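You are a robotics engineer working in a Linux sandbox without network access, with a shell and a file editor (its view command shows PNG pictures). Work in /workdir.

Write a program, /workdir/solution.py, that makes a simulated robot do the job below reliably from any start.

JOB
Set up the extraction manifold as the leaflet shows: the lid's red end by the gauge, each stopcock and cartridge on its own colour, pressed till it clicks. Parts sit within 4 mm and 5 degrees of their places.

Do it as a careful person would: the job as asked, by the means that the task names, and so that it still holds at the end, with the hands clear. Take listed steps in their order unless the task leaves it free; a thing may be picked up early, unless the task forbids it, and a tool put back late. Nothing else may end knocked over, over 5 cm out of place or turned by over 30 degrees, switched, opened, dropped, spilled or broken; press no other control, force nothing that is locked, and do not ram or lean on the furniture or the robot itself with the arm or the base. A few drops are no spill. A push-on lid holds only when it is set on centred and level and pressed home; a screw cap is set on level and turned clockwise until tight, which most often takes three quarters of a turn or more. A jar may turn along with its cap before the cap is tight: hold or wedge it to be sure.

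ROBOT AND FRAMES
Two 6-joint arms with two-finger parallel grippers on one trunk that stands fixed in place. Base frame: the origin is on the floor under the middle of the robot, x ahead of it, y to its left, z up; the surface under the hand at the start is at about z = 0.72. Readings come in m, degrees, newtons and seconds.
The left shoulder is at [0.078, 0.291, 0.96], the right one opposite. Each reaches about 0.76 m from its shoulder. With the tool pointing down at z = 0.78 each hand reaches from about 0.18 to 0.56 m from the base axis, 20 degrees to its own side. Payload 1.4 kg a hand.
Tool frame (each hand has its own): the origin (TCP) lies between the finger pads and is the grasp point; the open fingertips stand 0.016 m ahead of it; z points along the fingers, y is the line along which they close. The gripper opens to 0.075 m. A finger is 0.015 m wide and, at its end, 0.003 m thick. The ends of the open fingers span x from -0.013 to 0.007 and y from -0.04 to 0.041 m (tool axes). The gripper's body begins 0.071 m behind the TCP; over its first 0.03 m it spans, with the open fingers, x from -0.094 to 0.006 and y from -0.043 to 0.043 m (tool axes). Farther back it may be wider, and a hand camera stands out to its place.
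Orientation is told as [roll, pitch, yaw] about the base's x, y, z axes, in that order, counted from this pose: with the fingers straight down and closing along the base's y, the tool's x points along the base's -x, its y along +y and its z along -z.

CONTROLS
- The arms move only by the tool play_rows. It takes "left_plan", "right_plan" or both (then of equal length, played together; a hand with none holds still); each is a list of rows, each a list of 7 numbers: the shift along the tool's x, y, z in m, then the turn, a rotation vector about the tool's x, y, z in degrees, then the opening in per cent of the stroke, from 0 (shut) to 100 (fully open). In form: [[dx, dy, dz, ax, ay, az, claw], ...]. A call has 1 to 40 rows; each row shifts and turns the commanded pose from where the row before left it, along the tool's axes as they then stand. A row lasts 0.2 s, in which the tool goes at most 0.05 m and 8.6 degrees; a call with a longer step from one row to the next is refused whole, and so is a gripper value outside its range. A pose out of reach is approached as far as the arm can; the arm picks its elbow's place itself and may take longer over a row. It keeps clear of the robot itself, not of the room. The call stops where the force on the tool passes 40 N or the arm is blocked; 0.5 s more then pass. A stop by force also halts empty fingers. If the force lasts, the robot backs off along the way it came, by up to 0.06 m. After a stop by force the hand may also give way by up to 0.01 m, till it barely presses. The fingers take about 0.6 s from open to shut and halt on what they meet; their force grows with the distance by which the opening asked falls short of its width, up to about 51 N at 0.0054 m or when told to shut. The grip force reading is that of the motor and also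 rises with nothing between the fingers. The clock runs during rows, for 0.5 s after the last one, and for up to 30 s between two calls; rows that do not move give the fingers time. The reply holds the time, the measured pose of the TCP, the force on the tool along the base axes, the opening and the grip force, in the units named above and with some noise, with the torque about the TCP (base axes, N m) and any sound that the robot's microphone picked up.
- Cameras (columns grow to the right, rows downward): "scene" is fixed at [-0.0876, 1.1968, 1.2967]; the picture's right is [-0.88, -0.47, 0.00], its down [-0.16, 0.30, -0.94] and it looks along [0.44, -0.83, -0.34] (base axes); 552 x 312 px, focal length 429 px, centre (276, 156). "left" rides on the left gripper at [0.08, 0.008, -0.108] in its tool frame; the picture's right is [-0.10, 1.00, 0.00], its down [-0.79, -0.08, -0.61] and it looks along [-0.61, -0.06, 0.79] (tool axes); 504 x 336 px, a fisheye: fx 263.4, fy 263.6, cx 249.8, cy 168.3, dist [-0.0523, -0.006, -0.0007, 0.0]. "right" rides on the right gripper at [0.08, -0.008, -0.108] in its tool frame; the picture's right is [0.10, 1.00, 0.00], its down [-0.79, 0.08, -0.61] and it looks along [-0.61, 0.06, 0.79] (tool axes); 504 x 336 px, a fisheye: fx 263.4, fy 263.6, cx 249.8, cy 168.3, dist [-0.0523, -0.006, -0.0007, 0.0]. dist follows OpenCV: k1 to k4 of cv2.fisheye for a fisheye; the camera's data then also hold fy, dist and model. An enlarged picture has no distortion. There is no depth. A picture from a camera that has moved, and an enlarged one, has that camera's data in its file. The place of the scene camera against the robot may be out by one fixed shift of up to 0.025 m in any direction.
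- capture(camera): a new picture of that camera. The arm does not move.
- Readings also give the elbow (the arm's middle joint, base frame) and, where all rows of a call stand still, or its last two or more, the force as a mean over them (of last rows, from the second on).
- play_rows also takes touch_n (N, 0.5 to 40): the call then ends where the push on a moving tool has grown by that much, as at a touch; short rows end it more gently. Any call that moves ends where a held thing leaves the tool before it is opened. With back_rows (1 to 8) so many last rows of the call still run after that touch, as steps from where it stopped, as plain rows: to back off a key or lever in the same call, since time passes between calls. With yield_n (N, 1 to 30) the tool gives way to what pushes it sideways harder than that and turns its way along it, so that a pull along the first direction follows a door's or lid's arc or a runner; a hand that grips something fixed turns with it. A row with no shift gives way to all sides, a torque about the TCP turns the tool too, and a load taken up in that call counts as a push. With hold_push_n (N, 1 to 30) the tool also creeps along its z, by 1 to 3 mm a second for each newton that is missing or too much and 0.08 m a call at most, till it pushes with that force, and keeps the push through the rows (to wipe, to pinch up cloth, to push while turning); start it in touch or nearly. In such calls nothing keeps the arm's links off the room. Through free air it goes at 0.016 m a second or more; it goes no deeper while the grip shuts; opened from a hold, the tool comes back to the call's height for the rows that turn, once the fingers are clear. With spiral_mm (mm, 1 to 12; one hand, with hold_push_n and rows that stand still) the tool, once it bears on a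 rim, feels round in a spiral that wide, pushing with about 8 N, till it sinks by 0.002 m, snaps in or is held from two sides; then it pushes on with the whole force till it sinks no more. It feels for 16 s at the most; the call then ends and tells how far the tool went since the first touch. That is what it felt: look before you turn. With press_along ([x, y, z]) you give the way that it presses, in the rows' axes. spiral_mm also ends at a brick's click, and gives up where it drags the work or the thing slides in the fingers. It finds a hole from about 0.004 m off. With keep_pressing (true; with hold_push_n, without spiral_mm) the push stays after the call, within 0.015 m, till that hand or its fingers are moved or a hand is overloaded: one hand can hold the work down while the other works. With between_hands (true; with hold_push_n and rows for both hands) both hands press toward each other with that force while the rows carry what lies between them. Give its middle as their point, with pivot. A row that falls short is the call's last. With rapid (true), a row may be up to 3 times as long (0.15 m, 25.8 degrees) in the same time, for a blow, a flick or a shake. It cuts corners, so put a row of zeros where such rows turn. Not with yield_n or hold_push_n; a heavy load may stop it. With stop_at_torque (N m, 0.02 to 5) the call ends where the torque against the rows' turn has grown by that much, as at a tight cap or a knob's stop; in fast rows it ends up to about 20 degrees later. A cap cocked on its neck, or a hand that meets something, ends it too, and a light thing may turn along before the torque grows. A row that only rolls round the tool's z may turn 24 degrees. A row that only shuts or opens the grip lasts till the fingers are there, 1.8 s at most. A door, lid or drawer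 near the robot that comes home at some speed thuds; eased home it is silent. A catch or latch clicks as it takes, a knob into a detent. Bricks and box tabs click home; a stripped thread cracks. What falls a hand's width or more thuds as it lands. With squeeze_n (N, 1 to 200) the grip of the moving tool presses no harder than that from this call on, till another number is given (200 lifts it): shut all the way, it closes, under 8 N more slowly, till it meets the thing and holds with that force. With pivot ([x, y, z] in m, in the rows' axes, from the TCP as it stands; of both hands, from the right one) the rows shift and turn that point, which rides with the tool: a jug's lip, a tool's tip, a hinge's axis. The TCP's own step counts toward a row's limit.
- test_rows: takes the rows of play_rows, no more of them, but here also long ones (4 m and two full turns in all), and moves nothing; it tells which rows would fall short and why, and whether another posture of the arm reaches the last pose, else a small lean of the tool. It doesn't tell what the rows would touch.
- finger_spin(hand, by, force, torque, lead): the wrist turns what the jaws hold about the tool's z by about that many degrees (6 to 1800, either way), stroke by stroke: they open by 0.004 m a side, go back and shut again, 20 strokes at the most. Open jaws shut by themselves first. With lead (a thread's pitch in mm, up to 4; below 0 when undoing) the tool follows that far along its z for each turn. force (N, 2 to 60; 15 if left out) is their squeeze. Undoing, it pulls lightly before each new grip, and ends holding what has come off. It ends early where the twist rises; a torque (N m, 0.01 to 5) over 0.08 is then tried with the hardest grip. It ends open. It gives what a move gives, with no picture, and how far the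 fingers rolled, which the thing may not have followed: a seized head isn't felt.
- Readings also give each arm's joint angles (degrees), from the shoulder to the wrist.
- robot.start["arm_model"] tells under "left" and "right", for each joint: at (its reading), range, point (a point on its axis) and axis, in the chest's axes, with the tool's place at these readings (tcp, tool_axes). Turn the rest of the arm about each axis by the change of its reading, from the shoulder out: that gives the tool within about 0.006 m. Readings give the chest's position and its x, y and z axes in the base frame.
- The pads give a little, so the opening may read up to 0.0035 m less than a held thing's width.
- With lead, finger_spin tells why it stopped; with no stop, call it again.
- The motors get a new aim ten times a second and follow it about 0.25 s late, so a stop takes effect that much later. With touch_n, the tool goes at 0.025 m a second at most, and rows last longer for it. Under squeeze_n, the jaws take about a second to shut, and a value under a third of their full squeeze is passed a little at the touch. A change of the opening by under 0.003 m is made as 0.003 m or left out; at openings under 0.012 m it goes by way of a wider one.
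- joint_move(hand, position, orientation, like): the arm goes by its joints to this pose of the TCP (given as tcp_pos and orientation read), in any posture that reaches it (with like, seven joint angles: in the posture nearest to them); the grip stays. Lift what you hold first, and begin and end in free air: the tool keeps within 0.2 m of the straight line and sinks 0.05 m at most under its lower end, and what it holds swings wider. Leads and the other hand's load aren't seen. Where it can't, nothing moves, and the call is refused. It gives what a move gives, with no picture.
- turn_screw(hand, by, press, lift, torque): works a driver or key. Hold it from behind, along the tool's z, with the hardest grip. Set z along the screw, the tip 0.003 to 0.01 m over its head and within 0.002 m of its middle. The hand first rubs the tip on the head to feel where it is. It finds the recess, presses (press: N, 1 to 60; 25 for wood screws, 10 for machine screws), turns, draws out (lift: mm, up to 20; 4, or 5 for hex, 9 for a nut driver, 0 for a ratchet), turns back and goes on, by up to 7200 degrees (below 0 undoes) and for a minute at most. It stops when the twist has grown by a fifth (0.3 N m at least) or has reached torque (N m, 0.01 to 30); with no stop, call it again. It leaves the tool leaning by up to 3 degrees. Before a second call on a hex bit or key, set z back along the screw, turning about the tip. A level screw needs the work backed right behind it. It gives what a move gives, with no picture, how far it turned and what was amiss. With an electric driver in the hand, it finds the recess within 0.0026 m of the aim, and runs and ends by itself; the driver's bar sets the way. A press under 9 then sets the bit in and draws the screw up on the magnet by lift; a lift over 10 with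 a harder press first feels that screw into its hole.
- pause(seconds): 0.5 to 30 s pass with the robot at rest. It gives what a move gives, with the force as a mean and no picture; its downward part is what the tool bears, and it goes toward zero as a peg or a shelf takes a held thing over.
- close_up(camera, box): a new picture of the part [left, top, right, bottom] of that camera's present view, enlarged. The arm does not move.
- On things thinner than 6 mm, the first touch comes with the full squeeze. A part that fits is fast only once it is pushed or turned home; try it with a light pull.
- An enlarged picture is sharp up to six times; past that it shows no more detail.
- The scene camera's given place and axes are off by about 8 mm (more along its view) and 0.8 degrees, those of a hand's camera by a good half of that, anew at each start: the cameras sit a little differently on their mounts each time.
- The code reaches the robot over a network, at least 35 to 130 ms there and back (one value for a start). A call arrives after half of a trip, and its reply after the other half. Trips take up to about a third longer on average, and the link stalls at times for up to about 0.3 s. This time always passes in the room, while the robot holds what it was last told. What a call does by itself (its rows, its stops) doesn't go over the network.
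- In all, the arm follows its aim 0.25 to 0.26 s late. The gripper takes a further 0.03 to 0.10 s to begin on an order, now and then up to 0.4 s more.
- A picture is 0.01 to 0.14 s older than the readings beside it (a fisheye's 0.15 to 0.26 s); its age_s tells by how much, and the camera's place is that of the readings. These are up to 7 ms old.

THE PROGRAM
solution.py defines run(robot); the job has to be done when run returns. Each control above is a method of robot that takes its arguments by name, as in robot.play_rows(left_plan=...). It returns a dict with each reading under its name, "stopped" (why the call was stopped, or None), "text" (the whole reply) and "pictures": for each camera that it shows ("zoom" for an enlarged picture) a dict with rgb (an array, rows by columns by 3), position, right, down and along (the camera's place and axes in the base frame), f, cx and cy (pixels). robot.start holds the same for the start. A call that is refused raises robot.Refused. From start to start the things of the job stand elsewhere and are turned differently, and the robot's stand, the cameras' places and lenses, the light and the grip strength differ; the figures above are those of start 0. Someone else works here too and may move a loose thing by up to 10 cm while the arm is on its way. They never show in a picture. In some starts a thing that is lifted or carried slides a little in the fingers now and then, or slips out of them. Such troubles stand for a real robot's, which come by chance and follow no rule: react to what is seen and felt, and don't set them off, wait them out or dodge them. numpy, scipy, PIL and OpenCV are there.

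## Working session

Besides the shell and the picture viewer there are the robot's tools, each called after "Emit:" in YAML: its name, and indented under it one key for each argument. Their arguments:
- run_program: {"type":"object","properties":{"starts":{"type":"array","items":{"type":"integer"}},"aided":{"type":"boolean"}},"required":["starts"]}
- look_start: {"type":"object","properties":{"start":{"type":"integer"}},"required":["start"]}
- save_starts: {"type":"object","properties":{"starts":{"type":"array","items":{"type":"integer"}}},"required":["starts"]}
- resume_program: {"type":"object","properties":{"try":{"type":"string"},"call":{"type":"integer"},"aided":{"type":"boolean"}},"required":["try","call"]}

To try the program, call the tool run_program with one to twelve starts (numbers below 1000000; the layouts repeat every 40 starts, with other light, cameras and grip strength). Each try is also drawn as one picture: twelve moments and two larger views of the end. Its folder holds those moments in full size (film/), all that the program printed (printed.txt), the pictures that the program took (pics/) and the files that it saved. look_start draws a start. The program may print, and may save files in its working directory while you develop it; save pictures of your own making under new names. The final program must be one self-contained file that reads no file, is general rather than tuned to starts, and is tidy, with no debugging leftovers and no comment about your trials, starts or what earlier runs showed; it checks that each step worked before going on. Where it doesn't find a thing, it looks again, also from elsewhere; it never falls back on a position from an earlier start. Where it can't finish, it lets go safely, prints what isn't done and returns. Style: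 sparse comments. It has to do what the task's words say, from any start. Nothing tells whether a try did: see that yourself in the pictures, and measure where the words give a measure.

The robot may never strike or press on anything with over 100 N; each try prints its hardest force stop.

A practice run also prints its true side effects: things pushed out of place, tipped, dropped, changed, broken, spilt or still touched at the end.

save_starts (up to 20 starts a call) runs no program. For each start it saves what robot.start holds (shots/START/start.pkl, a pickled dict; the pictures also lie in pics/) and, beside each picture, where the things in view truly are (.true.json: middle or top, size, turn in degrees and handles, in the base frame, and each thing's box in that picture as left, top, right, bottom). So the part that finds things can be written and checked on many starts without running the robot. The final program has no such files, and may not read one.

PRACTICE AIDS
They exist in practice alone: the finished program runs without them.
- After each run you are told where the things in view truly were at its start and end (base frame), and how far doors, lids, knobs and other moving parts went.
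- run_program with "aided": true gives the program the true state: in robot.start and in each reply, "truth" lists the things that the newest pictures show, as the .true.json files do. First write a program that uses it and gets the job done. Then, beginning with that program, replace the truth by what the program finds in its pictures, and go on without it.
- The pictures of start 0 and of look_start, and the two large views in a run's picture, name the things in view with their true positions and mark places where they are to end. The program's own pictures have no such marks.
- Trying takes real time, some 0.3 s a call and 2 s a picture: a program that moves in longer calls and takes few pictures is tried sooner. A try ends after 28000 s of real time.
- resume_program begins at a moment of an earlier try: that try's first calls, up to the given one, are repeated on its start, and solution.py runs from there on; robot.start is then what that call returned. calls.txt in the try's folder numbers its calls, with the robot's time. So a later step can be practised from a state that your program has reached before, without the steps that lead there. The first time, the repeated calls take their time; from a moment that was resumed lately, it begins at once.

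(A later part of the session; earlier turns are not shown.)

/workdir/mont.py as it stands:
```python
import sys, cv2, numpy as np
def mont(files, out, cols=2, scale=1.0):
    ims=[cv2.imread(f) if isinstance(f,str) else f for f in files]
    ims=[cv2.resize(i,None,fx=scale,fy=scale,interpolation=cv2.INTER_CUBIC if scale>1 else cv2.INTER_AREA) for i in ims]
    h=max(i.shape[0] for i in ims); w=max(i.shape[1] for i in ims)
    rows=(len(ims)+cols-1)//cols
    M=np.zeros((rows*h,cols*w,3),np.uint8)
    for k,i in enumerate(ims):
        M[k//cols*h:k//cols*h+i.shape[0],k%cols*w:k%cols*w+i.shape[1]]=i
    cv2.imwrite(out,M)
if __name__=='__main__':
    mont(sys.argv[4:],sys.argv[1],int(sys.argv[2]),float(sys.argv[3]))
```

View /workdir/start0/pics/000_scene.png

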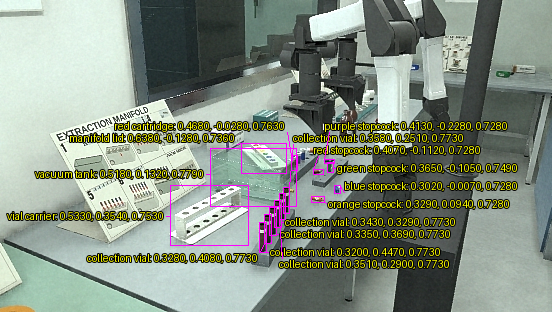

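Emit:
run_program:
  starts: [0,1,2,3,4,5,6,7,8,9,10,11]

```text
start 0: the program ran to its end; ended at 39 s after 32 calls; force stops 0; side effects: none; picture: runs/009_start0/film.png
truly, at the start (base frame, m): vacuum tank middle [0.518, 0.132, 0.779], turned 0.0 degrees; vial carrier middle [0.533, 0.354, 0.753], turned -98.0 degrees; collection vial middle [0.32, 0.447, 0.773], turned -79.0 degrees; collection vial middle [0.328, 0.408, 0.773], turned -79.0 degrees; collection vial middle [0.335, 0.369, 0.773], turned -79.0 degrees; collection vial middle [0.343, 0.329, 0.773], turned -79.0 degrees; collection vial middle [0.351, 0.29, 0.773], turned -79.0 degrees; collection vial middle [0.358, 0.251, 0.773], turned -79.0 degrees; manifold lid middle [0.638, -0.128, 0.736], turned 140.0 degrees; red stopcock middle [0.407, -0.112, 0.728], turned -39.0 degrees; orange stopcock middle [0.329, 0.094, 0.728], turned -88.0 degrees; yellow stopcock middle [0.386, -0.321, 0.728], turned 159.0 degrees; green stopcock middle [0.365, -0.105, 0.749], turned -90.0 degrees; blue stopcock middle [0.302, -0.007, 0.728], turned 24.0 degrees; purple stopcock middle [0.413, -0.228, 0.728], turned -49.0 degrees; red cartridge middle [0.468, -0.028, 0.763], turned -89.0 degrees
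truly, at the end (base frame, m): vacuum tank middle [0.518, 0.132, 0.779], turned 0.0 degrees; vial carrier middle [0.533, 0.354, 0.753], turned -98.0 degrees; collection vial middle [0.32, 0.447, 0.773], turned -79.0 degrees; collection vial middle [0.328, 0.408, 0.773], turned -79.0 degrees; collection vial middle [0.335, 0.369, 0.773], turned -79.0 degrees; collection vial middle [0.343, 0.329, 0.773], turned -79.0 degrees; collection vial middle [0.351, 0.29, 0.773], turned -79.0 degrees; collection vial middle [0.358, 0.251, 0.773], turned -79.0 degrees; manifold lid middle [0.638, -0.128, 0.736], turned 140.0 degrees; red stopcock middle [0.407, -0.112, 0.728], turned -39.0 degrees; orange stopcock middle [0.329, 0.094, 0.728], turned -88.0 degrees; yellow stopcock middle [0.386, -0.321, 0.728], turned 159.0 degrees; green stopcock middle [0.365, -0.105, 0.749], turned -90.0 degrees; blue stopcock middle [0.302, -0.007, 0.728], turned 24.0 degrees; purple stopcock middle [0.413, -0.228, 0.728], turned -49.0 degrees; red cartridge middle [0.468, -0.028, 0.763], turned -89.0 degrees
101 [0.12 0.16 0.29 0.41 0.18 0.26]

start 1: the program ran to its end; ended at 36 s after 32 calls; force stops 0; side effects: none; picture: runs/009_start1/film.png
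truly, at the start (base frame, m): vacuum tank middle [0.473, 0.193, 0.779], turned -180.0 degrees; vial carrier middle [0.553, 0.501, 0.753], turned 106.0 degrees; collection vial middle [0.425, 0.564, 0.773], turned -107.0 degrees; collection vial middle [0.414, 0.525, 0.773], turned -107.0 degrees; collection vial middle [0.402, 0.487, 0.773], turned -107.0 degrees; collection vial middle [0.391, 0.449, 0.773], turned -107.0 degrees; collection vial middle [0.379, 0.41, 0.773], turned -107.0 degrees; collection vial middle [0.368, 0.372, 0.773], turned -107.0 degrees; manifold lid middle [0.682, -0.005, 0.736], turned -91.0 degrees; red stopcock middle [0.28, -0.011, 0.728], turned -67.0 degrees; orange stopcock middle [0.292, 0.133, 0.728], turned -108.0 degrees; yellow stopcock middle [0.305, -0.068, 0.728], turned 48.0 degrees; green stopcock middle [0.33, -0.006, 0.728], turned 140.0 degrees; blue stopcock middle [0.299, 0.077, 0.726], turned 27.0 degrees; purple stopcock middle [0.286, -0.156, 0.726], turned 38.0 degrees; red cartridge middle [0.471, 0.001, 0.763], turned -88.0 degrees
truly, at the end (base frame, m): vacuum tank middle [0.473, 0.193, 0.779], turned -180.0 degrees; vial carrier middle [0.553, 0.501, 0.753], turned 106.0 degrees; collection vial middle [0.425, 0.564, 0.773], turned -107.0 degrees; collection vial middle [0.414, 0.525, 0.773], turned -107.0 degrees; collection vial middle [0.402, 0.487, 0.773], turned -107.0 degrees; collection vial middle [0.391, 0.449, 0.773], turned -107.0 degrees; collection vial middle [0.379, 0.41, 0.773], turned -107.0 degrees; collection vial middle [0.368, 0.372, 0.773], turned -107.0 degrees; manifold lid middle [0.682, -0.005, 0.736], turned -91.0 degrees; red stopcock middle [0.28, -0.011, 0.728], turned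 -67.0 degrees; orange stopcock middle [0.292, 0.133, 0.728], turned -108.0 degrees; yellow stopcock middle [0.305, -0.068, 0.728], turned 48.0 degrees; green stopcock middle [0.33, -0.006, 0.728], turned 140.0 degrees; blue stopcock middle [0.299, 0.077, 0.726], turned 27.0 degrees; purple stopcock middle [0.286, -0.156, 0.726], turned 38.0 degrees; red cartridge middle [0.471, 0.001, 0.763], turned -88.0 degrees
87 [0.23 0.25 0.45 0.3  0.26 0.41]

start 2: the program ran to its end; ended at 37 s after 32 calls; force stops 0; side effects: none; picture: runs/009_start2/film.png
truly, at the start (base frame, m): vacuum tank middle [0.429, 0.156, 0.779], turned 175.0 degrees; vial carrier middle [0.544, 0.439, 0.753], turned 88.0 degrees; collection vial middle [0.347, 0.463, 0.773], turned -59.0 degrees; collection vial middle [0.367, 0.428, 0.773], turned -59.0 degrees; collection vial middle [0.387, 0.394, 0.773], turned -59.0 degrees; collection vial middle [0.408, 0.36, 0.773], turned -59.0 degrees; collection vial middle [0.428, 0.325, 0.773], turned -59.0 degrees; collection vial middle [0.449, 0.291, 0.773], turned -59.0 degrees; manifold lid middle [0.64, -0.184, 0.736], turned -168.0 degrees; red stopcock middle [0.365, -0.145, 0.749], turned -90.0 degrees; orange stopcock middle [0.308, 0.046, 0.728], turned -74.0 degrees; yellow stopcock middle [0.334, -0.31, 0.728], turned 29.0 degrees; green stopcock middle [0.297, -0.037, 0.728], turned 64.0 degrees; blue stopcock middle [0.365, -0.065, 0.749], turned -90.0 degrees; purple stopcock middle [0.316, -0.223, 0.728], turned -61.0 degrees; red cartridge middle [0.474, -0.084, 0.763], turned -93.0 degrees
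truly, at the end (base frame, m): vacuum tank middle [0.429, 0.156, 0.779], turned 175.0 degrees; vial carrier middle [0.544, 0.439, 0.753], turned 88.0 degrees; collection vial middle [0.347, 0.463, 0.773], turned -59.0 degrees; collection vial middle [0.367, 0.428, 0.773], turned -59.0 degrees; collection vial middle [0.387, 0.394, 0.773], turned -59.0 degrees; collection vial middle [0.408, 0.36, 0.773], turned -59.0 degrees; collection vial middle [0.428, 0.325, 0.773], turned -59.0 degrees; collection vial middle [0.449, 0.291, 0.773], turned -59.0 degrees; manifold lid middle [0.64, -0.184, 0.736], turned -168.0 degrees; red stopcock middle [0.365, -0.145, 0.749], turned -90.0 degrees; orange stopcock middle [0.308, 0.046, 0.728], turned -74.0 degrees; yellow stopcock middle [0.334, -0.31, 0.728], turned 29.0 degrees; green stopcock middle [0.297, -0.037, 0.728], turned 64.0 degrees; blue stopcock middle [0.365, -0.065, 0.749], turned -90.0 degrees; purple stopcock middle [0.316, -0.223, 0.728], turned -61.0 degrees; red cartridge middle [0.474, -0.084, 0.763], turned -93.0 degrees
104 [0.2  0.28 0.47 0.29 0.23 0.31]

start 3: the program ran to its end; ended at 40 s after 32 calls; force stops 0; side effects: none; picture: runs/009_start3/film.png
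truly, at the start (base frame, m): vacuum tank middle [0.44, 0.241, 0.779], turned 162.0 degrees; vial carrier middle [0.544, 0.522, 0.753], turned -90.0 degrees; collection vial middle [0.421, 0.654, 0.773], turned -94.0 degrees; collection vial middle [0.418, 0.614, 0.773], turned -94.0 degrees; collection vial middle [0.415, 0.574, 0.773], turned -94.0 degrees; collection vial middle [0.412, 0.534, 0.773], turned -94.0 degrees; collection vial middle [0.41, 0.494, 0.773], turned -94.0 degrees; collection vial middle [0.407, 0.454, 0.773], turned -94.0 degrees; manifold lid middle [0.647, -0.073, 0.736], turned -8.0 degrees; red stopcock middle [0.32, -0.039, 0.728], turned 124.0 degrees; orange stopcock middle [0.327, 0.106, 0.728], turned -20.0 degrees; yellow stopcock middle [0.364, -0.187, 0.728], turned 87.0 degrees; green stopcock middle [0.403, -0.012, 0.728], turned -169.0 degrees; blue stopcock middle [0.308, 0.027, 0.726], turned -52.0 degrees; purple stopcock middle [0.307, -0.137, 0.726], turned 49.0 degrees; red cartridge middle [0.428, 0.037, 0.729], turned -83.0 degrees
truly, at the end (base frame, m): vacuum tank middle [0.44, 0.241, 0.779], turned 162.0 degrees; vial carrier middle [0.544, 0.522, 0.753], turned -90.0 degrees; collection vial middle [0.421, 0.654, 0.773], turned -94.0 degrees; collection vial middle [0.418, 0.614, 0.773], turned -94.0 degrees; collection vial middle [0.415, 0.574, 0.773], turned -94.0 degrees; collection vial middle [0.412, 0.534, 0.773], turned -94.0 degrees; collection vial middle [0.41, 0.494, 0.773], turned -94.0 degrees; collection vial middle [0.407, 0.454, 0.773], turned -94.0 degrees; manifold lid middle [0.647, -0.073, 0.736], turned -8.0 degrees; red stopcock middle [0.32, -0.039, 0.728], turned 124.0 degrees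; orange stopcock middle [0.327, 0.106, 0.728], turned -20.0 degrees; yellow stopcock middle [0.364, -0.187, 0.728], turned 87.0 degrees; green stopcock middle [0.403, -0.012, 0.728], turned -169.0 degrees; blue stopcock middle [0.308, 0.027, 0.726], turned -52.0 degrees; purple stopcock middle [0.307, -0.137, 0.726], turned 49.0 degrees; red cartridge middle [0.428, 0.037, 0.729], turned -83.0 degrees
99 [0.21 0.33 0.42 0.31 0.23 0.33]

start 4: the program ran to its end; ended at 38 s after 32 calls; force stops 0; side effects: none; picture: runs/009_start4/film.png
truly, at the start (base frame, m): vacuum tank middle [0.474, 0.153, 0.779], turned 177.0 degrees; vial carrier middle [0.554, 0.471, 0.753], turned -104.0 degrees; collection vial middle [0.417, 0.496, 0.773], turned -107.0 degrees; collection vial middle [0.405, 0.458, 0.773], turned -107.0 degrees; collection vial middle [0.393, 0.42, 0.773], turned -107.0 degrees; collection vial middle [0.381, 0.382, 0.773], turned -107.0 degrees; collection vial middle [0.369, 0.343, 0.773], turned -107.0 degrees; collection vial middle [0.358, 0.305, 0.773], turned -107.0 degrees; manifold lid middle [0.659, -0.153, 0.736], turned 4.0 degrees; red stopcock middle [0.329, -0.2, 0.726], turned -44.0 degrees; orange stopcock middle [0.401, -0.059, 0.726], turned -169.0 degrees; yellow stopcock middle [0.357, -0.303, 0.728], turned -83.0 degrees; green stopcock middle [0.384, 0.022, 0.728], turned -18.0 degrees; blue stopcock middle [0.303, 0.025, 0.726], turned 128.0 degrees; purple stopcock middle [0.365, -0.185, 0.749], turned -90.0 degrees; red cartridge middle [0.463, -0.085, 0.763], turned -90.0 degrees
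truly, at the end (base frame, m): vacuum tank middle [0.474, 0.153, 0.779], turned 177.0 degrees; vial carrier middle [0.554, 0.471, 0.753], turned -104.0 degrees; collection vial middle [0.417, 0.496, 0.773], turned -107.0 degrees; collection vial middle [0.405, 0.458, 0.773], turned -107.0 degrees; collection vial middle [0.393, 0.42, 0.773], turned -107.0 degrees; collection vial middle [0.381, 0.382, 0.773], turned -107.0 degrees; collection vial middle [0.369, 0.343, 0.773], turned -107.0 degrees; collection vial middle [0.358, 0.305, 0.773], turned -107.0 degrees; manifold lid middle [0.659, -0.153, 0.736], turned 4.0 degrees; red stopcock middle [0.329, -0.2, 0.726], turned -44.0 degrees; orange stopcock middle [0.401, -0.059, 0.726], turned -169.0 degrees; yellow stopcock middle [0.357, -0.303, 0.728], turned -83.0 degrees; green stopcock middle [0.384, 0.022, 0.728], turned -18.0 degrees; blue stopcock middle [0.303, 0.025, 0.726], turned 128.0 degrees; purple stopcock middle [0.365, -0.185, 0.749], turned -90.0 degrees; red cartridge middle [0.463, -0.085, 0.763], turned -90.0 degrees
87 [0.16 0.15 0.19 0.26 0.22 0.25]

start 5: the program ran to its end; ended at 38 s after 32 calls; force stops 0; side effects: none; picture: runs/009_start5/film.png
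truly, at the start (base frame, m): vacuum tank middle [0.471, 0.17, 0.779], turned -10.0 degrees; vial carrier middle [0.605, 0.505, 0.753], turned -78.0 degrees; collection vial middle [0.48, 0.49, 0.773], turned -108.0 degrees; collection vial middle [0.468, 0.452, 0.773], turned -108.0 degrees; collection vial middle [0.455, 0.414, 0.773], turned -108.0 degrees; collection vial middle [0.443, 0.376, 0.773], turned -108.0 degrees; collection vial middle [0.43, 0.338, 0.773], turned -108.0 degrees; collection vial middle [0.418, 0.3, 0.773], turned -108.0 degrees; manifold lid middle [0.62, -0.194, 0.736], turned -71.0 degrees; red stopcock middle [0.326, -0.148, 0.726], turned -16.0 degrees; orange stopcock middle [0.335, 0.048, 0.728], turned 91.0 degrees; yellow stopcock middle [0.459, -0.316, 0.728], turned 2.0 degrees; green stopcock middle [0.365, -0.105, 0.749], turned -90.0 degrees; blue stopcock middle [0.295, -0.03, 0.728], turned -149.0 degrees; purple stopcock middle [0.261, -0.192, 0.726], turned 108.0 degrees; red cartridge middle [0.418, -0.087, 0.729], turned -93.0 degrees
truly, at the end (base frame, m): vacuum tank middle [0.471, 0.17, 0.779], turned -10.0 degrees; vial carrier middle [0.605, 0.505, 0.753], turned -78.0 degrees; collection vial middle [0.48, 0.49, 0.773], turned -108.0 degrees; collection vial middle [0.468, 0.452, 0.773], turned -108.0 degrees; collection vial middle [0.455, 0.414, 0.773], turned -108.0 degrees; collection vial middle [0.443, 0.376, 0.773], turned -108.0 degrees; collection vial middle [0.43, 0.338, 0.773], turned -108.0 degrees; collection vial middle [0.418, 0.3, 0.773], turned -108.0 degrees; manifold lid middle [0.62, -0.194, 0.736], turned -71.0 degrees; red stopcock middle [0.326, -0.148, 0.726], turned -16.0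 degrees; orange stopcock middle [0.335, 0.048, 0.728], turned 91.0 degrees; yellow stopcock middle [0.459, -0.316, 0.728], turned 2.0 degrees; green stopcock middle [0.365, -0.105, 0.749], turned -90.0 degrees; blue stopcock middle [0.295, -0.03, 0.728], turned -149.0 degrees; red cartridge middle [0.418, -0.087, 0.729], turned -93.0 degrees; orange cartridge middle [0.472, -0.174, 0.763], turned -89.0 degrees
97 [0.24 0.29 0.34 0.45 0.12 0.37]

start 6: the program ran to its end; ended at 39 s after 32 calls; force stops 0; side effects: none; picture: runs/009_start6/film.png
truly, at the start (base frame, m): vacuum tank middle [0.562, 0.094, 0.779], turned 91.0 degrees; vial carrier middle [0.586, 0.396, 0.753], turned 97.0 degrees; collection vial middle [0.395, 0.442, 0.773], turned -78.0 degrees; collection vial middle [0.404, 0.403, 0.773], turned -78.0 degrees; collection vial middle [0.412, 0.364, 0.773], turned -78.0 degrees; collection vial middle [0.421, 0.325, 0.773], turned -78.0 degrees; collection vial middle [0.429, 0.286, 0.773], turned -78.0 degrees; collection vial middle [0.437, 0.246, 0.773], turned -78.0 degrees; manifold lid middle [0.659, -0.206, 0.736], turned -99.0 degrees; red stopcock middle [0.356, -0.187, 0.728], turned -43.0 degrees; orange stopcock middle [0.367, 0.038, 0.726], turned -68.0 degrees; yellow stopcock middle [0.356, -0.311, 0.728], turned 110.0 degrees; green stopcock middle [0.415, -0.155, 0.749], turned -90.0 degrees; blue stopcock middle [0.415, -0.115, 0.749], turned -90.0 degrees; purple stopcock middle [0.405, -0.303, 0.726], turned 86.0 degrees; red cartridge middle [0.52, -0.12, 0.763], turned -87.0 degrees
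truly, at the end (base frame, m): vacuum tank middle [0.562, 0.094, 0.779], turned 91.0 degrees; vial carrier middle [0.586, 0.396, 0.753], turned 97.0 degrees; collection vial middle [0.395, 0.442, 0.773], turned -78.0 degrees; collection vial middle [0.404, 0.403, 0.773], turned -78.0 degrees; collection vial middle [0.412, 0.364, 0.773], turned -78.0 degrees; collection vial middle [0.421, 0.325, 0.773], turned -78.0 degrees; collection vial middle [0.429, 0.286, 0.773], turned -78.0 degrees; collection vial middle [0.437, 0.246, 0.773], turned -78.0 degrees; manifold lid middle [0.659, -0.206, 0.736], turned -99.0 degrees; red stopcock middle [0.356, -0.187, 0.728], turned -43.0 degrees; orange stopcock middle [0.367, 0.038, 0.726], turned -68.0 degrees; yellow stopcock middle [0.356, -0.311, 0.728], turned 110.0 degrees; green stopcock middle [0.415, -0.155, 0.749], turned -90.0 degrees; blue stopcock middle [0.415, -0.115, 0.749], turned -90.0 degrees; purple stopcock middle [0.405, -0.303, 0.726], turned 86.0 degrees; red cartridge middle [0.52, -0.12, 0.763], turned -87.0 degrees
89 [0.14 0.18 0.27 0.34 0.25 0.3 ]

start 7: the program ran to its end; ended at 38 s after 32 calls; force stops 0; side effects: none; picture: runs/009_start7/film.png
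truly, at the start (base frame, m): vacuum tank middle [0.448, 0.201, 0.779], turned 1.0 degrees; vial carrier middle [0.564, 0.427, 0.753], turned -96.0 degrees; collection vial middle [0.426, 0.541, 0.773], turned -92.0 degrees; collection vial middle [0.424, 0.501, 0.773], turned -92.0 degrees; collection vial middle [0.423, 0.462, 0.773], turned -92.0 degrees; collection vial middle [0.421, 0.422, 0.773], turned -92.0 degrees; collection vial middle [0.419, 0.382, 0.773], turned -92.0 degrees; collection vial middle [0.417, 0.342, 0.773], turned -92.0 degrees; manifold lid middle [0.652, -0.129, 0.736], turned -155.0 degrees; red stopcock middle [0.294, -0.15, 0.728], turned -27.0 degrees; orange stopcock middle [0.403, 0.041, 0.726], turned -46.0 degrees; yellow stopcock middle [0.336, -0.248, 0.726], turned -126.0 degrees; green stopcock middle [0.365, -0.105, 0.749], turned -90.0 degrees; blue stopcock middle [0.505, 0.046, 0.728], turned 44.0 degrees; purple stopcock middle [0.365, -0.185, 0.749], turned -90.0 degrees; red cartridge middle [0.48, -0.052, 0.763], turned -90.0 degrees
truly, at the end (base frame, m): vacuum tank middle [0.448, 0.201, 0.779], turned 1.0 degrees; vial carrier middle [0.564, 0.427, 0.753], turned -96.0 degrees; collection vial middle [0.426, 0.541, 0.773], turned -92.0 degrees; collection vial middle [0.424, 0.501, 0.773], turned -92.0 degrees; collection vial middle [0.423, 0.462, 0.773], turned -92.0 degrees; collection vial middle [0.421, 0.422, 0.773], turned -92.0 degrees; collection vial middle [0.419, 0.382, 0.773], turned -92.0 degrees; collection vial middle [0.417, 0.342, 0.773], turned -92.0 degrees; manifold lid middle [0.652, -0.129, 0.736], turned -155.0 degrees; red stopcock middle [0.294, -0.15, 0.728], turned -27.0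 degrees; orange stopcock middle [0.403, 0.041, 0.726], turned -46.0 degrees; yellow stopcock middle [0.336, -0.248, 0.726], turned -126.0 degrees; green stopcock middle [0.365, -0.105, 0.749], turned -90.0 degrees; blue stopcock middle [0.505, 0.046, 0.728], turned 44.0 degrees; purple stopcock middle [0.365, -0.185, 0.749], turned -90.0 degrees; red cartridge middle [0.48, -0.052, 0.763], turned -90.0 degrees
91 [0.22 0.3  0.45 0.58 0.18 0.49]

start 8: the program ran to its end; ended at 36 s after 32 calls; force stops 0; side effects: none; picture: runs/009_start8/film.png
truly, at the start (base frame, m): vacuum tank middle [0.597, -0.048, 0.779], turned 94.0 degrees; vial carrier middle [0.56, 0.324, 0.753], turned 16.0 degrees; collection vial middle [0.376, 0.308, 0.773], turned -89.0 degrees; collection vial middle [0.377, 0.268, 0.773], turned -89.0 degrees; collection vial middle [0.378, 0.228, 0.773], turned -89.0 degrees; collection vial middle [0.378, 0.188, 0.773], turned -89.0 degrees; collection vial middle [0.379, 0.148, 0.773], turned -89.0 degrees; collection vial middle [0.379, 0.108, 0.773], turned -89.0 degrees; manifold lid middle [0.7, -0.388, 0.736], turned -85.0 degrees; red stopcock middle [0.368, -0.349, 0.728], turned -34.0 degrees; orange stopcock middle [0.383, -0.158, 0.728], turned -61.0 degrees; yellow stopcock middle [0.415, -0.425, 0.749], turned -90.0 degrees; green stopcock middle [0.372, -0.309, 0.728], turned -48.0 degrees; blue stopcock middle [0.345, -0.263, 0.728], turned 74.0 degrees; purple stopcock middle [0.363, -0.47, 0.726], turned 35.0 degrees; red cartridge middle [0.516, -0.273, 0.763], turned -96.0 degrees
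truly, at the end (base frame, m): vacuum tank middle [0.597, -0.048, 0.779], turned 94.0 degrees; vial carrier middle [0.56, 0.324, 0.753], turned 16.0 degrees; collection vial middle [0.376, 0.308, 0.773], turned -89.0 degrees; collection vial middle [0.377, 0.268, 0.773], turned -89.0 degrees; collection vial middle [0.378, 0.228, 0.773], turned -89.0 degrees; collection vial middle [0.378, 0.188, 0.773], turned -89.0 degrees; collection vial middle [0.379, 0.148, 0.773], turned -89.0 degrees; collection vial middle [0.379, 0.108, 0.773], turned -89.0 degrees; manifold lid middle [0.7, -0.388, 0.736], turned -85.0 degrees; red stopcock middle [0.368, -0.349, 0.728], turned -34.0 degrees; orange stopcock middle [0.383, -0.158, 0.728], turned -61.0 degrees; yellow stopcock middle [0.415, -0.425, 0.749], turned -90.0 degrees; green stopcock middle [0.372, -0.309, 0.728], turned -48.0 degrees; blue stopcock middle [0.345, -0.263, 0.728], turned 74.0 degrees; purple stopcock middle [0.363, -0.47, 0.726], turned 35.0 degrees; red cartridge middle [0.516, -0.273, 0.763], turned -96.0 degrees
101 [0.21 0.22 0.4  0.42 0.19 0.33]

start 9: the program ran to its end; ended at 38 s after 32 calls; force stops 0; side effects: none; picture: runs/009_start9/film.png
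truly, at the start (base frame, m): vacuum tank middle [0.507, -0.055, 0.779], turned -90.0 degrees; vial carrier middle [0.556, 0.214, 0.753], turned -81.0 degrees; collection vial middle [0.312, 0.306, 0.773], turned -93.0 degrees; collection vial middle [0.309, 0.266, 0.773], turned -93.0 degrees; collection vial middle [0.307, 0.226, 0.773], turned -93.0 degrees; collection vial middle [0.305, 0.186, 0.773], turned -93.0 degrees; collection vial middle [0.303, 0.146, 0.773], turned -93.0 degrees; collection vial middle [0.3, 0.106, 0.773], turned -93.0 degrees; manifold lid middle [0.683, -0.378, 0.736], turned 90.0 degrees; red stopcock middle [0.335, -0.328, 0.726], turned -3.0 degrees; orange stopcock middle [0.346, -0.071, 0.726], turned 66.0 degrees; yellow stopcock middle [0.393, -0.516, 0.728], turned -86.0 degrees; green stopcock middle [0.403, -0.308, 0.726], turned 151.0 degrees; blue stopcock middle [0.408, -0.159, 0.726], turned 48.0 degrees; purple stopcock middle [0.365, -0.385, 0.749], turned -90.0 degrees; red cartridge middle [0.517, -0.307, 0.729], turned -15.0 degrees
truly, at the end (base frame, m): vacuum tank middle [0.507, -0.055, 0.779], turned -90.0 degrees; vial carrier middle [0.556, 0.214, 0.753], turned -81.0 degrees; collection vial middle [0.312, 0.306, 0.773], turned -93.0 degrees; collection vial middle [0.309, 0.266, 0.773], turned -93.0 degrees; collection vial middle [0.307, 0.226, 0.773], turned -93.0 degrees; collection vial middle [0.305, 0.186, 0.773], turned -93.0 degrees; collection vial middle [0.303, 0.146, 0.773], turned -93.0 degrees; collection vial middle [0.3, 0.106, 0.773], turned -93.0 degrees; manifold lid middle [0.683, -0.378, 0.736], turned 90.0 degrees; red stopcock middle [0.335, -0.328, 0.726], turned -3.0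 degrees; orange stopcock middle [0.346, -0.071, 0.726], turned 66.0 degrees; yellow stopcock middle [0.393, -0.516, 0.728], turned -86.0 degrees; green stopcock middle [0.403, -0.308, 0.726], turned 151.0 degrees; blue stopcock middle [0.408, -0.159, 0.726], turned 48.0 degrees; purple stopcock middle [0.365, -0.385, 0.749], turned -90.0 degrees; red cartridge middle [0.517, -0.307, 0.729], turned -15.0 degrees
92 [0.29 0.23 0.38 0.43 0.27 0.43]

start 10: the program ran to its end; ended at 37 s after 32 calls; force stops 0; side effects: none; picture: runs/009_start10/film.png
truly, at the start (base frame, m): vacuum tank middle [0.452, 0.254, 0.779], turned -173.0 degrees; vial carrier middle [0.536, 0.53, 0.753], turned -89.0 degrees; collection vial middle [0.419, 0.634, 0.773], turned -99.0 degrees; collection vial middle [0.413, 0.594, 0.773], turned -99.0 degrees; collection vial middle [0.406, 0.555, 0.773], turned -99.0 degrees; collection vial middle [0.4, 0.515, 0.773], turned -99.0 degrees; collection vial middle [0.394, 0.476, 0.773], turned -99.0 degrees; collection vial middle [0.387, 0.437, 0.773], turned -99.0 degrees; manifold lid middle [0.623, -0.095, 0.736], turned -53.0 degrees; red stopcock middle [0.305, -0.075, 0.728], turned 143.0 degrees; orange stopcock middle [0.301, 0.115, 0.728], turned 28.0 degrees; yellow stopcock middle [0.311, -0.152, 0.728], turned -149.0 degrees; green stopcock middle [0.311, -0.005, 0.728], turned 26.0 degrees; blue stopcock middle [0.365, 0.035, 0.749], turned -90.0 degrees; purple stopcock middle [0.328, -0.077, 0.728], turned 153.0 degrees; red cartridge middle [0.463, 0.015, 0.763], turned -90.0 degrees
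truly, at the end (base frame, m): vacuum tank middle [0.452, 0.254, 0.779], turned -173.0 degrees; vial carrier middle [0.536, 0.53, 0.753], turned -89.0 degrees; collection vial middle [0.419, 0.634, 0.773], turned -99.0 degrees; collection vial middle [0.413, 0.594, 0.773], turned -99.0 degrees; collection vial middle [0.406, 0.555, 0.773], turned -99.0 degrees; collection vial middle [0.4, 0.515, 0.773], turned -99.0 degrees; collection vial middle [0.394, 0.476, 0.773], turned -99.0 degrees; collection vial middle [0.387, 0.437, 0.773], turned -99.0 degrees; manifold lid middle [0.623, -0.095, 0.736], turned -53.0 degrees; red stopcock middle [0.305, -0.075, 0.728], turned 143.0 degrees; orange stopcock middle [0.301, 0.115, 0.728], turned 28.0 degrees; yellow stopcock middle [0.311, -0.152, 0.728], turned -149.0 degrees; green stopcock middle [0.311, -0.005, 0.728], turned 26.0 degrees; blue stopcock middle [0.365, 0.035, 0.749], turned -90.0 degrees; purple stopcock middle [0.328, -0.077, 0.728], turned 153.0 degrees; red cartridge middle [0.463, 0.015, 0.763], turned -90.0 degrees
101 [0.18 0.34 0.41 0.46 0.25 0.28]

start 11: the program ran to its end; ended at 37 s after 32 calls; force stops 0; side effects: none; picture: runs/009_start11/film.png
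truly, at the start (base frame, m): vacuum tank middle [0.477, 0.175, 0.779], turned 180.0 degrees; vial carrier middle [0.59, 0.512, 0.753], turned 78.0 degrees; collection vial middle [0.419, 0.543, 0.773], turned -118.0 degrees; collection vial middle [0.401, 0.507, 0.773], turned -118.0 degrees; collection vial middle [0.382, 0.472, 0.773], turned -118.0 degrees; collection vial middle [0.363, 0.436, 0.773], turned -118.0 degrees; collection vial middle [0.345, 0.401, 0.773], turned -118.0 degrees; collection vial middle [0.326, 0.366, 0.773], turned -118.0 degrees; manifold lid middle [0.627, -0.103, 0.736], turned -111.0 degrees; red stopcock middle [0.417, -0.024, 0.728], turned -147.0 degrees; orange stopcock middle [0.365, 0.075, 0.749], turned -90.0 degrees; yellow stopcock middle [0.367, -0.088, 0.749], turned -21.0 degrees; green stopcock middle [0.285, -0.033, 0.728], turned -172.0 degrees; blue stopcock middle [0.296, 0.091, 0.728], turned -163.0 degrees; purple stopcock middle [0.418, -0.11, 0.728], turned 29.0 degrees; red cartridge middle [0.484, 0.027, 0.763], turned -91.0 degrees
truly, at the end (base frame, m): vacuum tank middle [0.477, 0.175, 0.779], turned 180.0 degrees; vial carrier middle [0.59, 0.512, 0.753], turned 78.0 degrees; collection vial middle [0.419, 0.543, 0.773], turned -118.0 degrees; collection vial middle [0.401, 0.507, 0.773], turned -118.0 degrees; collection vial middle [0.382, 0.472, 0.773], turned -118.0 degrees; collection vial middle [0.363, 0.436, 0.773], turned -118.0 degrees; collection vial middle [0.345, 0.401, 0.773], turned -118.0 degrees; collection vial middle [0.326, 0.366, 0.773], turned -118.0 degrees; manifold lid middle [0.627, -0.103, 0.736], turned -111.0 degrees; red stopcock middle [0.417, -0.024, 0.728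], turned -147.0 degrees; orange stopcock middle [0.365, 0.075, 0.749], turned -90.0 degrees; yellow stopcock middle [0.367, -0.088, 0.749], turned -21.0 degrees; green stopcock middle [0.285, -0.033, 0.728], turned -172.0 degrees; blue stopcock middle [0.296, 0.091, 0.728], turned -163.0 degrees; purple stopcock middle [0.418, -0.11, 0.728], turned 29.0 degrees; red cartridge middle [0.484, 0.027, 0.763], turned -91.0 degrees
88 [0.26 0.25 0.32 0.48 0.16 0.42]
```

```bash
cd /workdir && cat > t9.py <<'E'
import pickle,sys,cv2,numpy as np
from mont import mont
s=sys.argv[1]
log,start=pickle.load(open(f'runs/009_start{s}/survey.pkl','rb'))
for side in ['left','right']:
    mont([l['pic']['rgb'][...,::-1].copy() for l in log if l['side']==side]+[start['pictures'][side]['rgb'][...,::-1].copy()],f'v/s_{side}.png',4,0.8)
E
python t9.py 8; ls runs/009_start8
```

```text
calls.txt
film
film.png
pics
printed.txt
solution.py
survey.pkl
```

View /workdir/v/s_left.png

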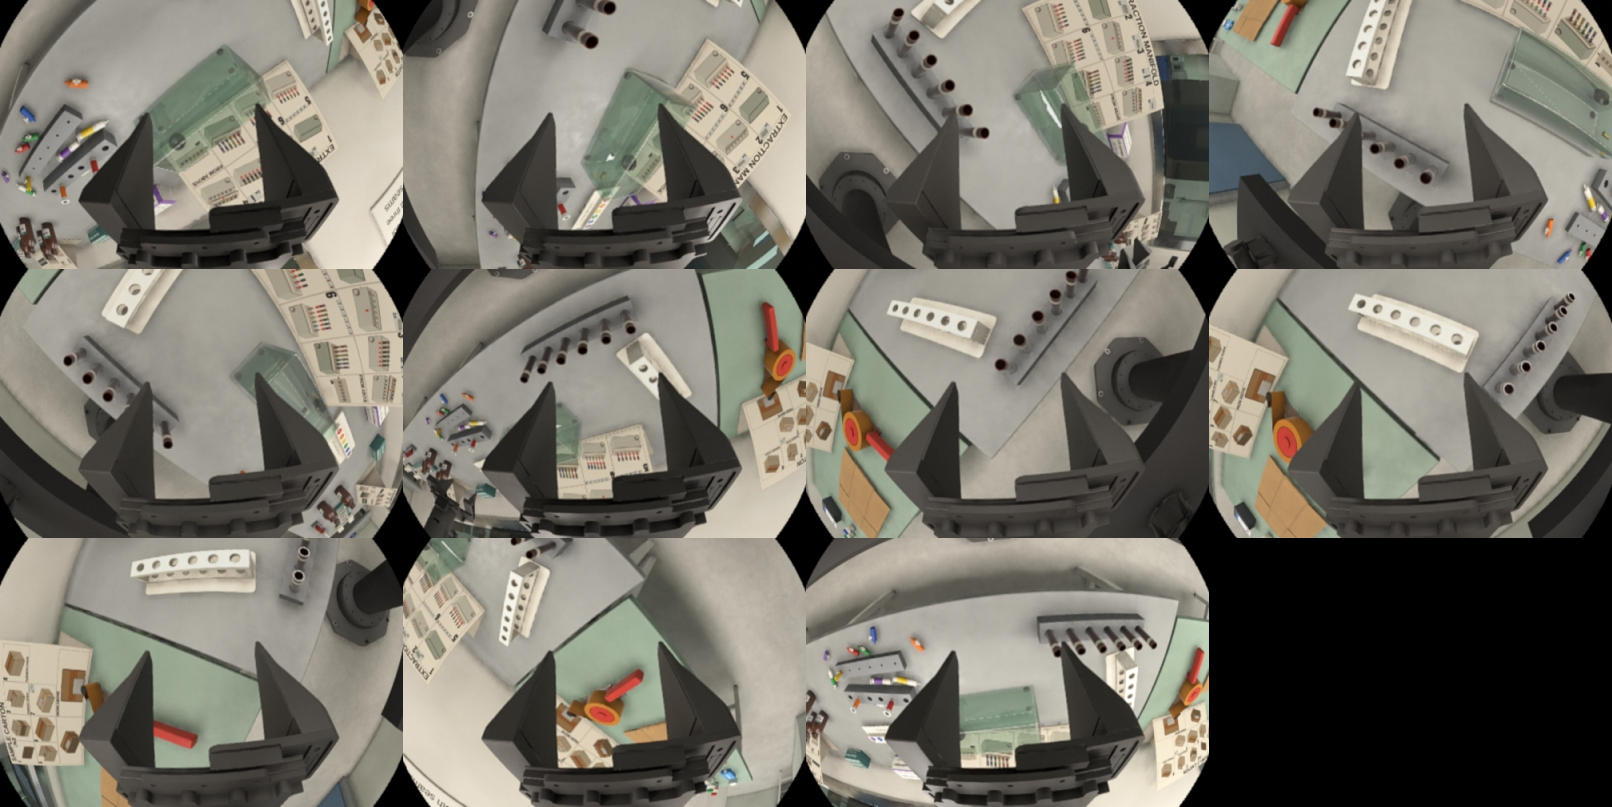

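View /workdir/v/s_right.png

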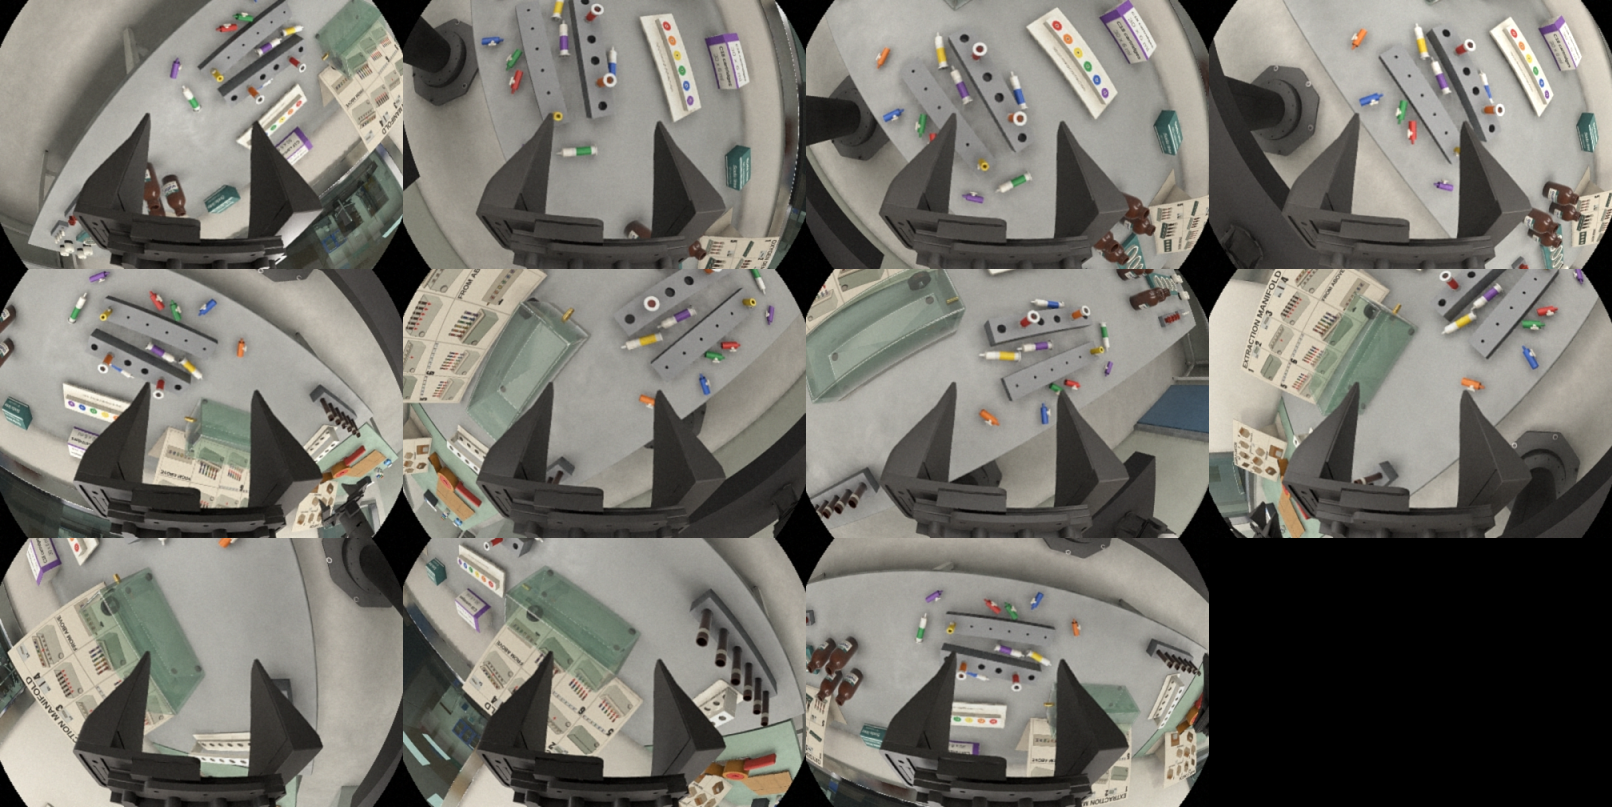

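```bash
cd /workdir && sed -n 1,200p src/exp2.py | cut -c1-260; python - <<'E'
import pickle
L=pickle.load(open('runs/005_start0/log.pkl','rb'))
for l in L: print({k:(v if k not in('pic','reply','r') else '') for k,v in l.items() if k in('side','tag','name','kind')}, list(l.keys()), l['pic']['rgb'].shape, l['pic']['f'],l['pic']['cx'],l['pic']['cy'],l['pic'].get('age_s'))
E
```

```text
np.set_printoptions(precision=2,suppress=True,linewidth=200)
def orient(az,tilt,roll=0): return Rz(np.radians(az))@Ry(-np.radians(tilt))@DOWN@Rz(np.radians(roll))
def fine(robot,A):
    a=A['right']; rng=np.random.default_rng(0); log=[]
    def cmd(qs,**k):
        r=a.play(a.rows([fk('right',q) for q in qs]),**k); Rm,pm=a.meas()
        q=ik('right',Rm,pm,-1); log.append((np.array(qs),q,r['time_s'],r['right_ft_force'],r['right_ft_torque'])); return q
    q0=ik('right',orient(25,40),np.array([.55,-.05,.93])); a.goq(q0,still=0)
    for i in range(4):
        q=cmd([q0]); print('creep',np.degrees(q0-q),a.r['time_s'])
    robot.pause(seconds=5); q=cmd([q0]); print('creep',np.degrees(q0-q),a.r['time_s'])
    for sg in (1,-1,1):
        base=cmd([q0]); 
        for k in range(1,13):
            qc=q0+sg*np.radians(0.2*k); q=cmd([qc]); print('ramp',sg*0.2*k,np.degrees(q-q0),np.degrees(qc-q))
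    for t in range(4):
        q1=q0+rng.normal(size=6)*0.02
        amp=np.radians([.5,1.6,1.6,1.4,1.4,1.2])
        q=cmd([q1+amp*f*(-1)**i for i,f in enumerate(np.repeat(1.3*np.linspace(1,.4,6),1))]+[q1]); print('dither1',np.degrees(q1-q))
        q1=q0+rng.normal(size=6)*0.02
        q=cmd(np.repeat([q1+amp*f*(-1)**i for i,f in enumerate(np.linspace(1,.5,6))]+[q1],2,0)); print('dither2',np.degrees(q1-q))
    D=np.radians([.28,.95,1.0,.8,.95,.7]); R0,p0=fk('right',q0)
    for t in range(10):
        p=p0+rng.normal(size=3)*0.003; qd=ik('right',R0,p); o=''
        for it in range(3):
            qc=qd+D*np.sign(qd-q)*(np.abs(qd-q)>0.0008); q=cmd([qc,qc]); o+=f' {(fk("right",q)[1]-p)*1e3}'
            if it==0: o+=f' {np.degrees(qd-q)}'
        print('ff',o)
    pickle.dump(log,open('fine.pkl','wb'))
def press(robot,A):
    a=A['right']; log=[]; a.claw=0
    for tilt,pos in ((0,[.33,-.40,.76]),(35,[.58,-.42,.76])):
        R=orient(-15,tilt); p=np.array(pos); a.goq(ik('right',R,p+[0,0,.1])); a.line(R,p)
        for z in list(np.arange(.74,.675,-.008))+[.70,.72,.74]:
            p[2]=z; r=a.line(R,p.copy(),v=0.005); Rm,pm=a.meas(); qc=ik('right',R,p,-1)
            print(round(z,3),r['stopped'],(pm-p)*1e3,round(pm[2],4),np.degrees(logm(Rm@R.T)),np.degrees(qc-readq(r,'right')),r.get('right_mean force'),r['right_ft_torque'])
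            log.append((qc,readq(r,'right'),r.get('right_mean force'),r['right_ft_torque']))
            if r['stopped']: print(r['text']); break
        p[2]=.85; r=a.line(R,p.copy()); print('up',(a.meas()[1]-p)*1e3)
    pickle.dump(log,open('press.pkl','wb'))
def look(robot,a,tgt,dist,az,el,rolls=(0,30,-30,60,-60,90,-90,120,-120,150,-150,180),off=0.35):
    al=Rz(np.radians(az))@np.array([math.cos(np.radians(el)),0,-math.sin(np.radians(el))])
    for ro in rolls:
        R=orient(az,90-el,ro)@Ry(off); p=np.array(tgt)-dist*al-R@[.08,0,-.108]
        q=ik(a.side,R,p)
        if q is not None:
            R1,p1=a.R,a.p.copy()
            if p1[2]<.9: a.line(R1,p1+[0,0,.9-p1[2]]) if ik(a.side,R1,p1+[0,0,.9-p1[2]]) is not None else None
            a.goq(q); return True
    print('no pose',tgt,az,el); return False
def zoom(robot,side,c,P,half):
    X=(np.array(P)-c['position'])@np.array([c['right'],c['down'],c['along']]).T
    r=np.hypot(X[0],X[1]); th=np.arctan2(r,X[2]); td=th*(1-.0523*th**2-.006*th**4)
    u=c['cx']+c['f']*td*X[0]/r; v=c['cy']+c['f']*td*X[1]/r
    b=[int(max(0,u-half)),int(max(0,v-half)),int(min(504,u+half)),int(min(336,v+half))]
    return robot.close_up(camera=side,box=b)['pictures']['zoom']
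def shots(robot,A,jobs):
    log=[]
    for side,tgt,dist,az,el,zs in jobs:
        a=A[side]
        if not look(robot,a,tgt,dist,az,el): continue
        c=robot.capture(camera=side)['pictures'][side]; Z=[]
        for P,half in zs:
            try: Z.append(zoom(robot,side,c,P or tgt,half))
            except robot.Refused as e: print(e)
        log.append(dict(side=side,r={k:v for k,v in a.r.items() if k!='pictures'},pic=c,zooms=Z,qc=ik(side,a.R,a.p)))
    pickle.dump(log,open('log.pkl','wb'))
def run(robot):
    t0=time.time(); print('t0',t0%10000)
    A={s:Arm(robot,s) for s in SIDE}; x=robot.start['left_tcp_pos'][0]
    park=np.radians([-45,0,80,75,90,0])
    if x==0.3309: fine(robot,A)
    if x==0.3133: press(robot,A)
    if x==0.2898:
        A['left'].goq(park); J=[]
        for az,el in ((0,85),(30,55),(-20,55),(70,50)):
            J.append(('right',[.385,-.11,.73],.23,az,el,[([.365,-.105,.75],42),([.407,-.112,.728],42),(None,140)]))
        for az,el in ((0,85),(30,50),(-10,45),(70,50)):
            J.append(('right',[.468,-.05,.76],.26,az,el,[([.468,-.028,.765],60),(None,140)]))
        for az,el in ((0,85),(-20,50),(40,55)):
            J.append(('right',[.44,-.32,.73],.23,az,el,[(None,60)]))
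        for az,el in ((20,60),(0,45),(40,45)):
            J.append(('right',[.638,-.128,.74],.30,az,el,[(None,130)]))
        shots(robot,A,J)
    if x==0.2925:
        A['right'].goq(park); J=[]
        for az,el in ((0,85),(0,55),(-35,55),(30,60)):
            J.append(('left',[.44,.24,.78],.36,az,el,[(None,150)]))
        for az,el in ((20,80),(0,55),(50,55)):
            J.append(('left',[.54,.52,.76],.30,az,el,[(None,140)]))
        for az,el in ((40,85),(20,50),(70,55)):
            J.append(('left',[.414,.554,.78],.30,az,el,[(None,140),([.41,.51,.78],50)]))
        J.append(('left',[.80,.36,.84],.40,0,30,[(None,130),([.77,.30,.78],42),([.77,.40,.78],42),([.77,.50,.78],42),([.77,.20,.78],42)]))
        shots(robot,A,J)
    print('dur',time.time()-t0)
{'side': 'right'} ['side', 'r', 'pic', 'zooms', 'qc'] (336, 504, 3) 263.4 249.8 168.3 0.225
{'side': 'right'} ['side', 'r', 'pic', 'zooms', 'qc'] (336, 504, 3) 263.4 249.8 168.3 0.203
{'side': 'right'} ['side', 'r', 'pic', 'zooms', 'qc'] (336, 504, 3) 263.4 249.8 168.3 0.207
{'side': 'right'} ['side', 'r', 'pic', 'zooms', 'qc'] (336, 504, 3) 263.4 249.8 168.3 0.197
{'side': 'right'} ['side', 'r', 'pic', 'zooms', 'qc'] (336, 504, 3) 263.4 249.8 168.3 0.221
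{'side': 'right'} ['side', 'r', 'pic', 'zooms', 'qc'] (336, 504, 3) 263.4 249.8 168.3 0.196
{'side': 'right'} ['side', 'r', 'pic', 'zooms', 'qc'] (336, 504, 3) 263.4 249.8 168.3 0.21
{'side': 'right'} ['side', 'r', 'pic', 'zooms', 'qc'] (336, 504, 3) 263.4 249.8 168.3 0.199
{'side': 'right'} ['side', 'r', 'pic', 'zooms', 'qc'] (336, 504, 3) 263.4 249.8 168.3 0.221
{'side': 'right'} ['side', 'r', 'pic', 'zooms', 'qc'] (336, 504, 3) 263.4 249.8 168.3 0.198
{'side': 'right'} ['side', 'r', 'pic', 'zooms', 'qc'] (336, 504, 3) 263.4 249.8 168.3 0.221
{'side': 'right'} ['side', 'r', 'pic', 'zooms', 'qc'] (336, 504, 3) 263.4 249.8 168.3 0.213
{'side': 'right'} ['side', 'r', 'pic', 'zooms', 'qc'] (336, 504, 3) 263.4 249.8 168.3 0.211
{'side': 'right'} ['side', 'r', 'pic', 'zooms', 'qc'] (336, 504, 3) 263.4 249.8 168.3 0.208
```

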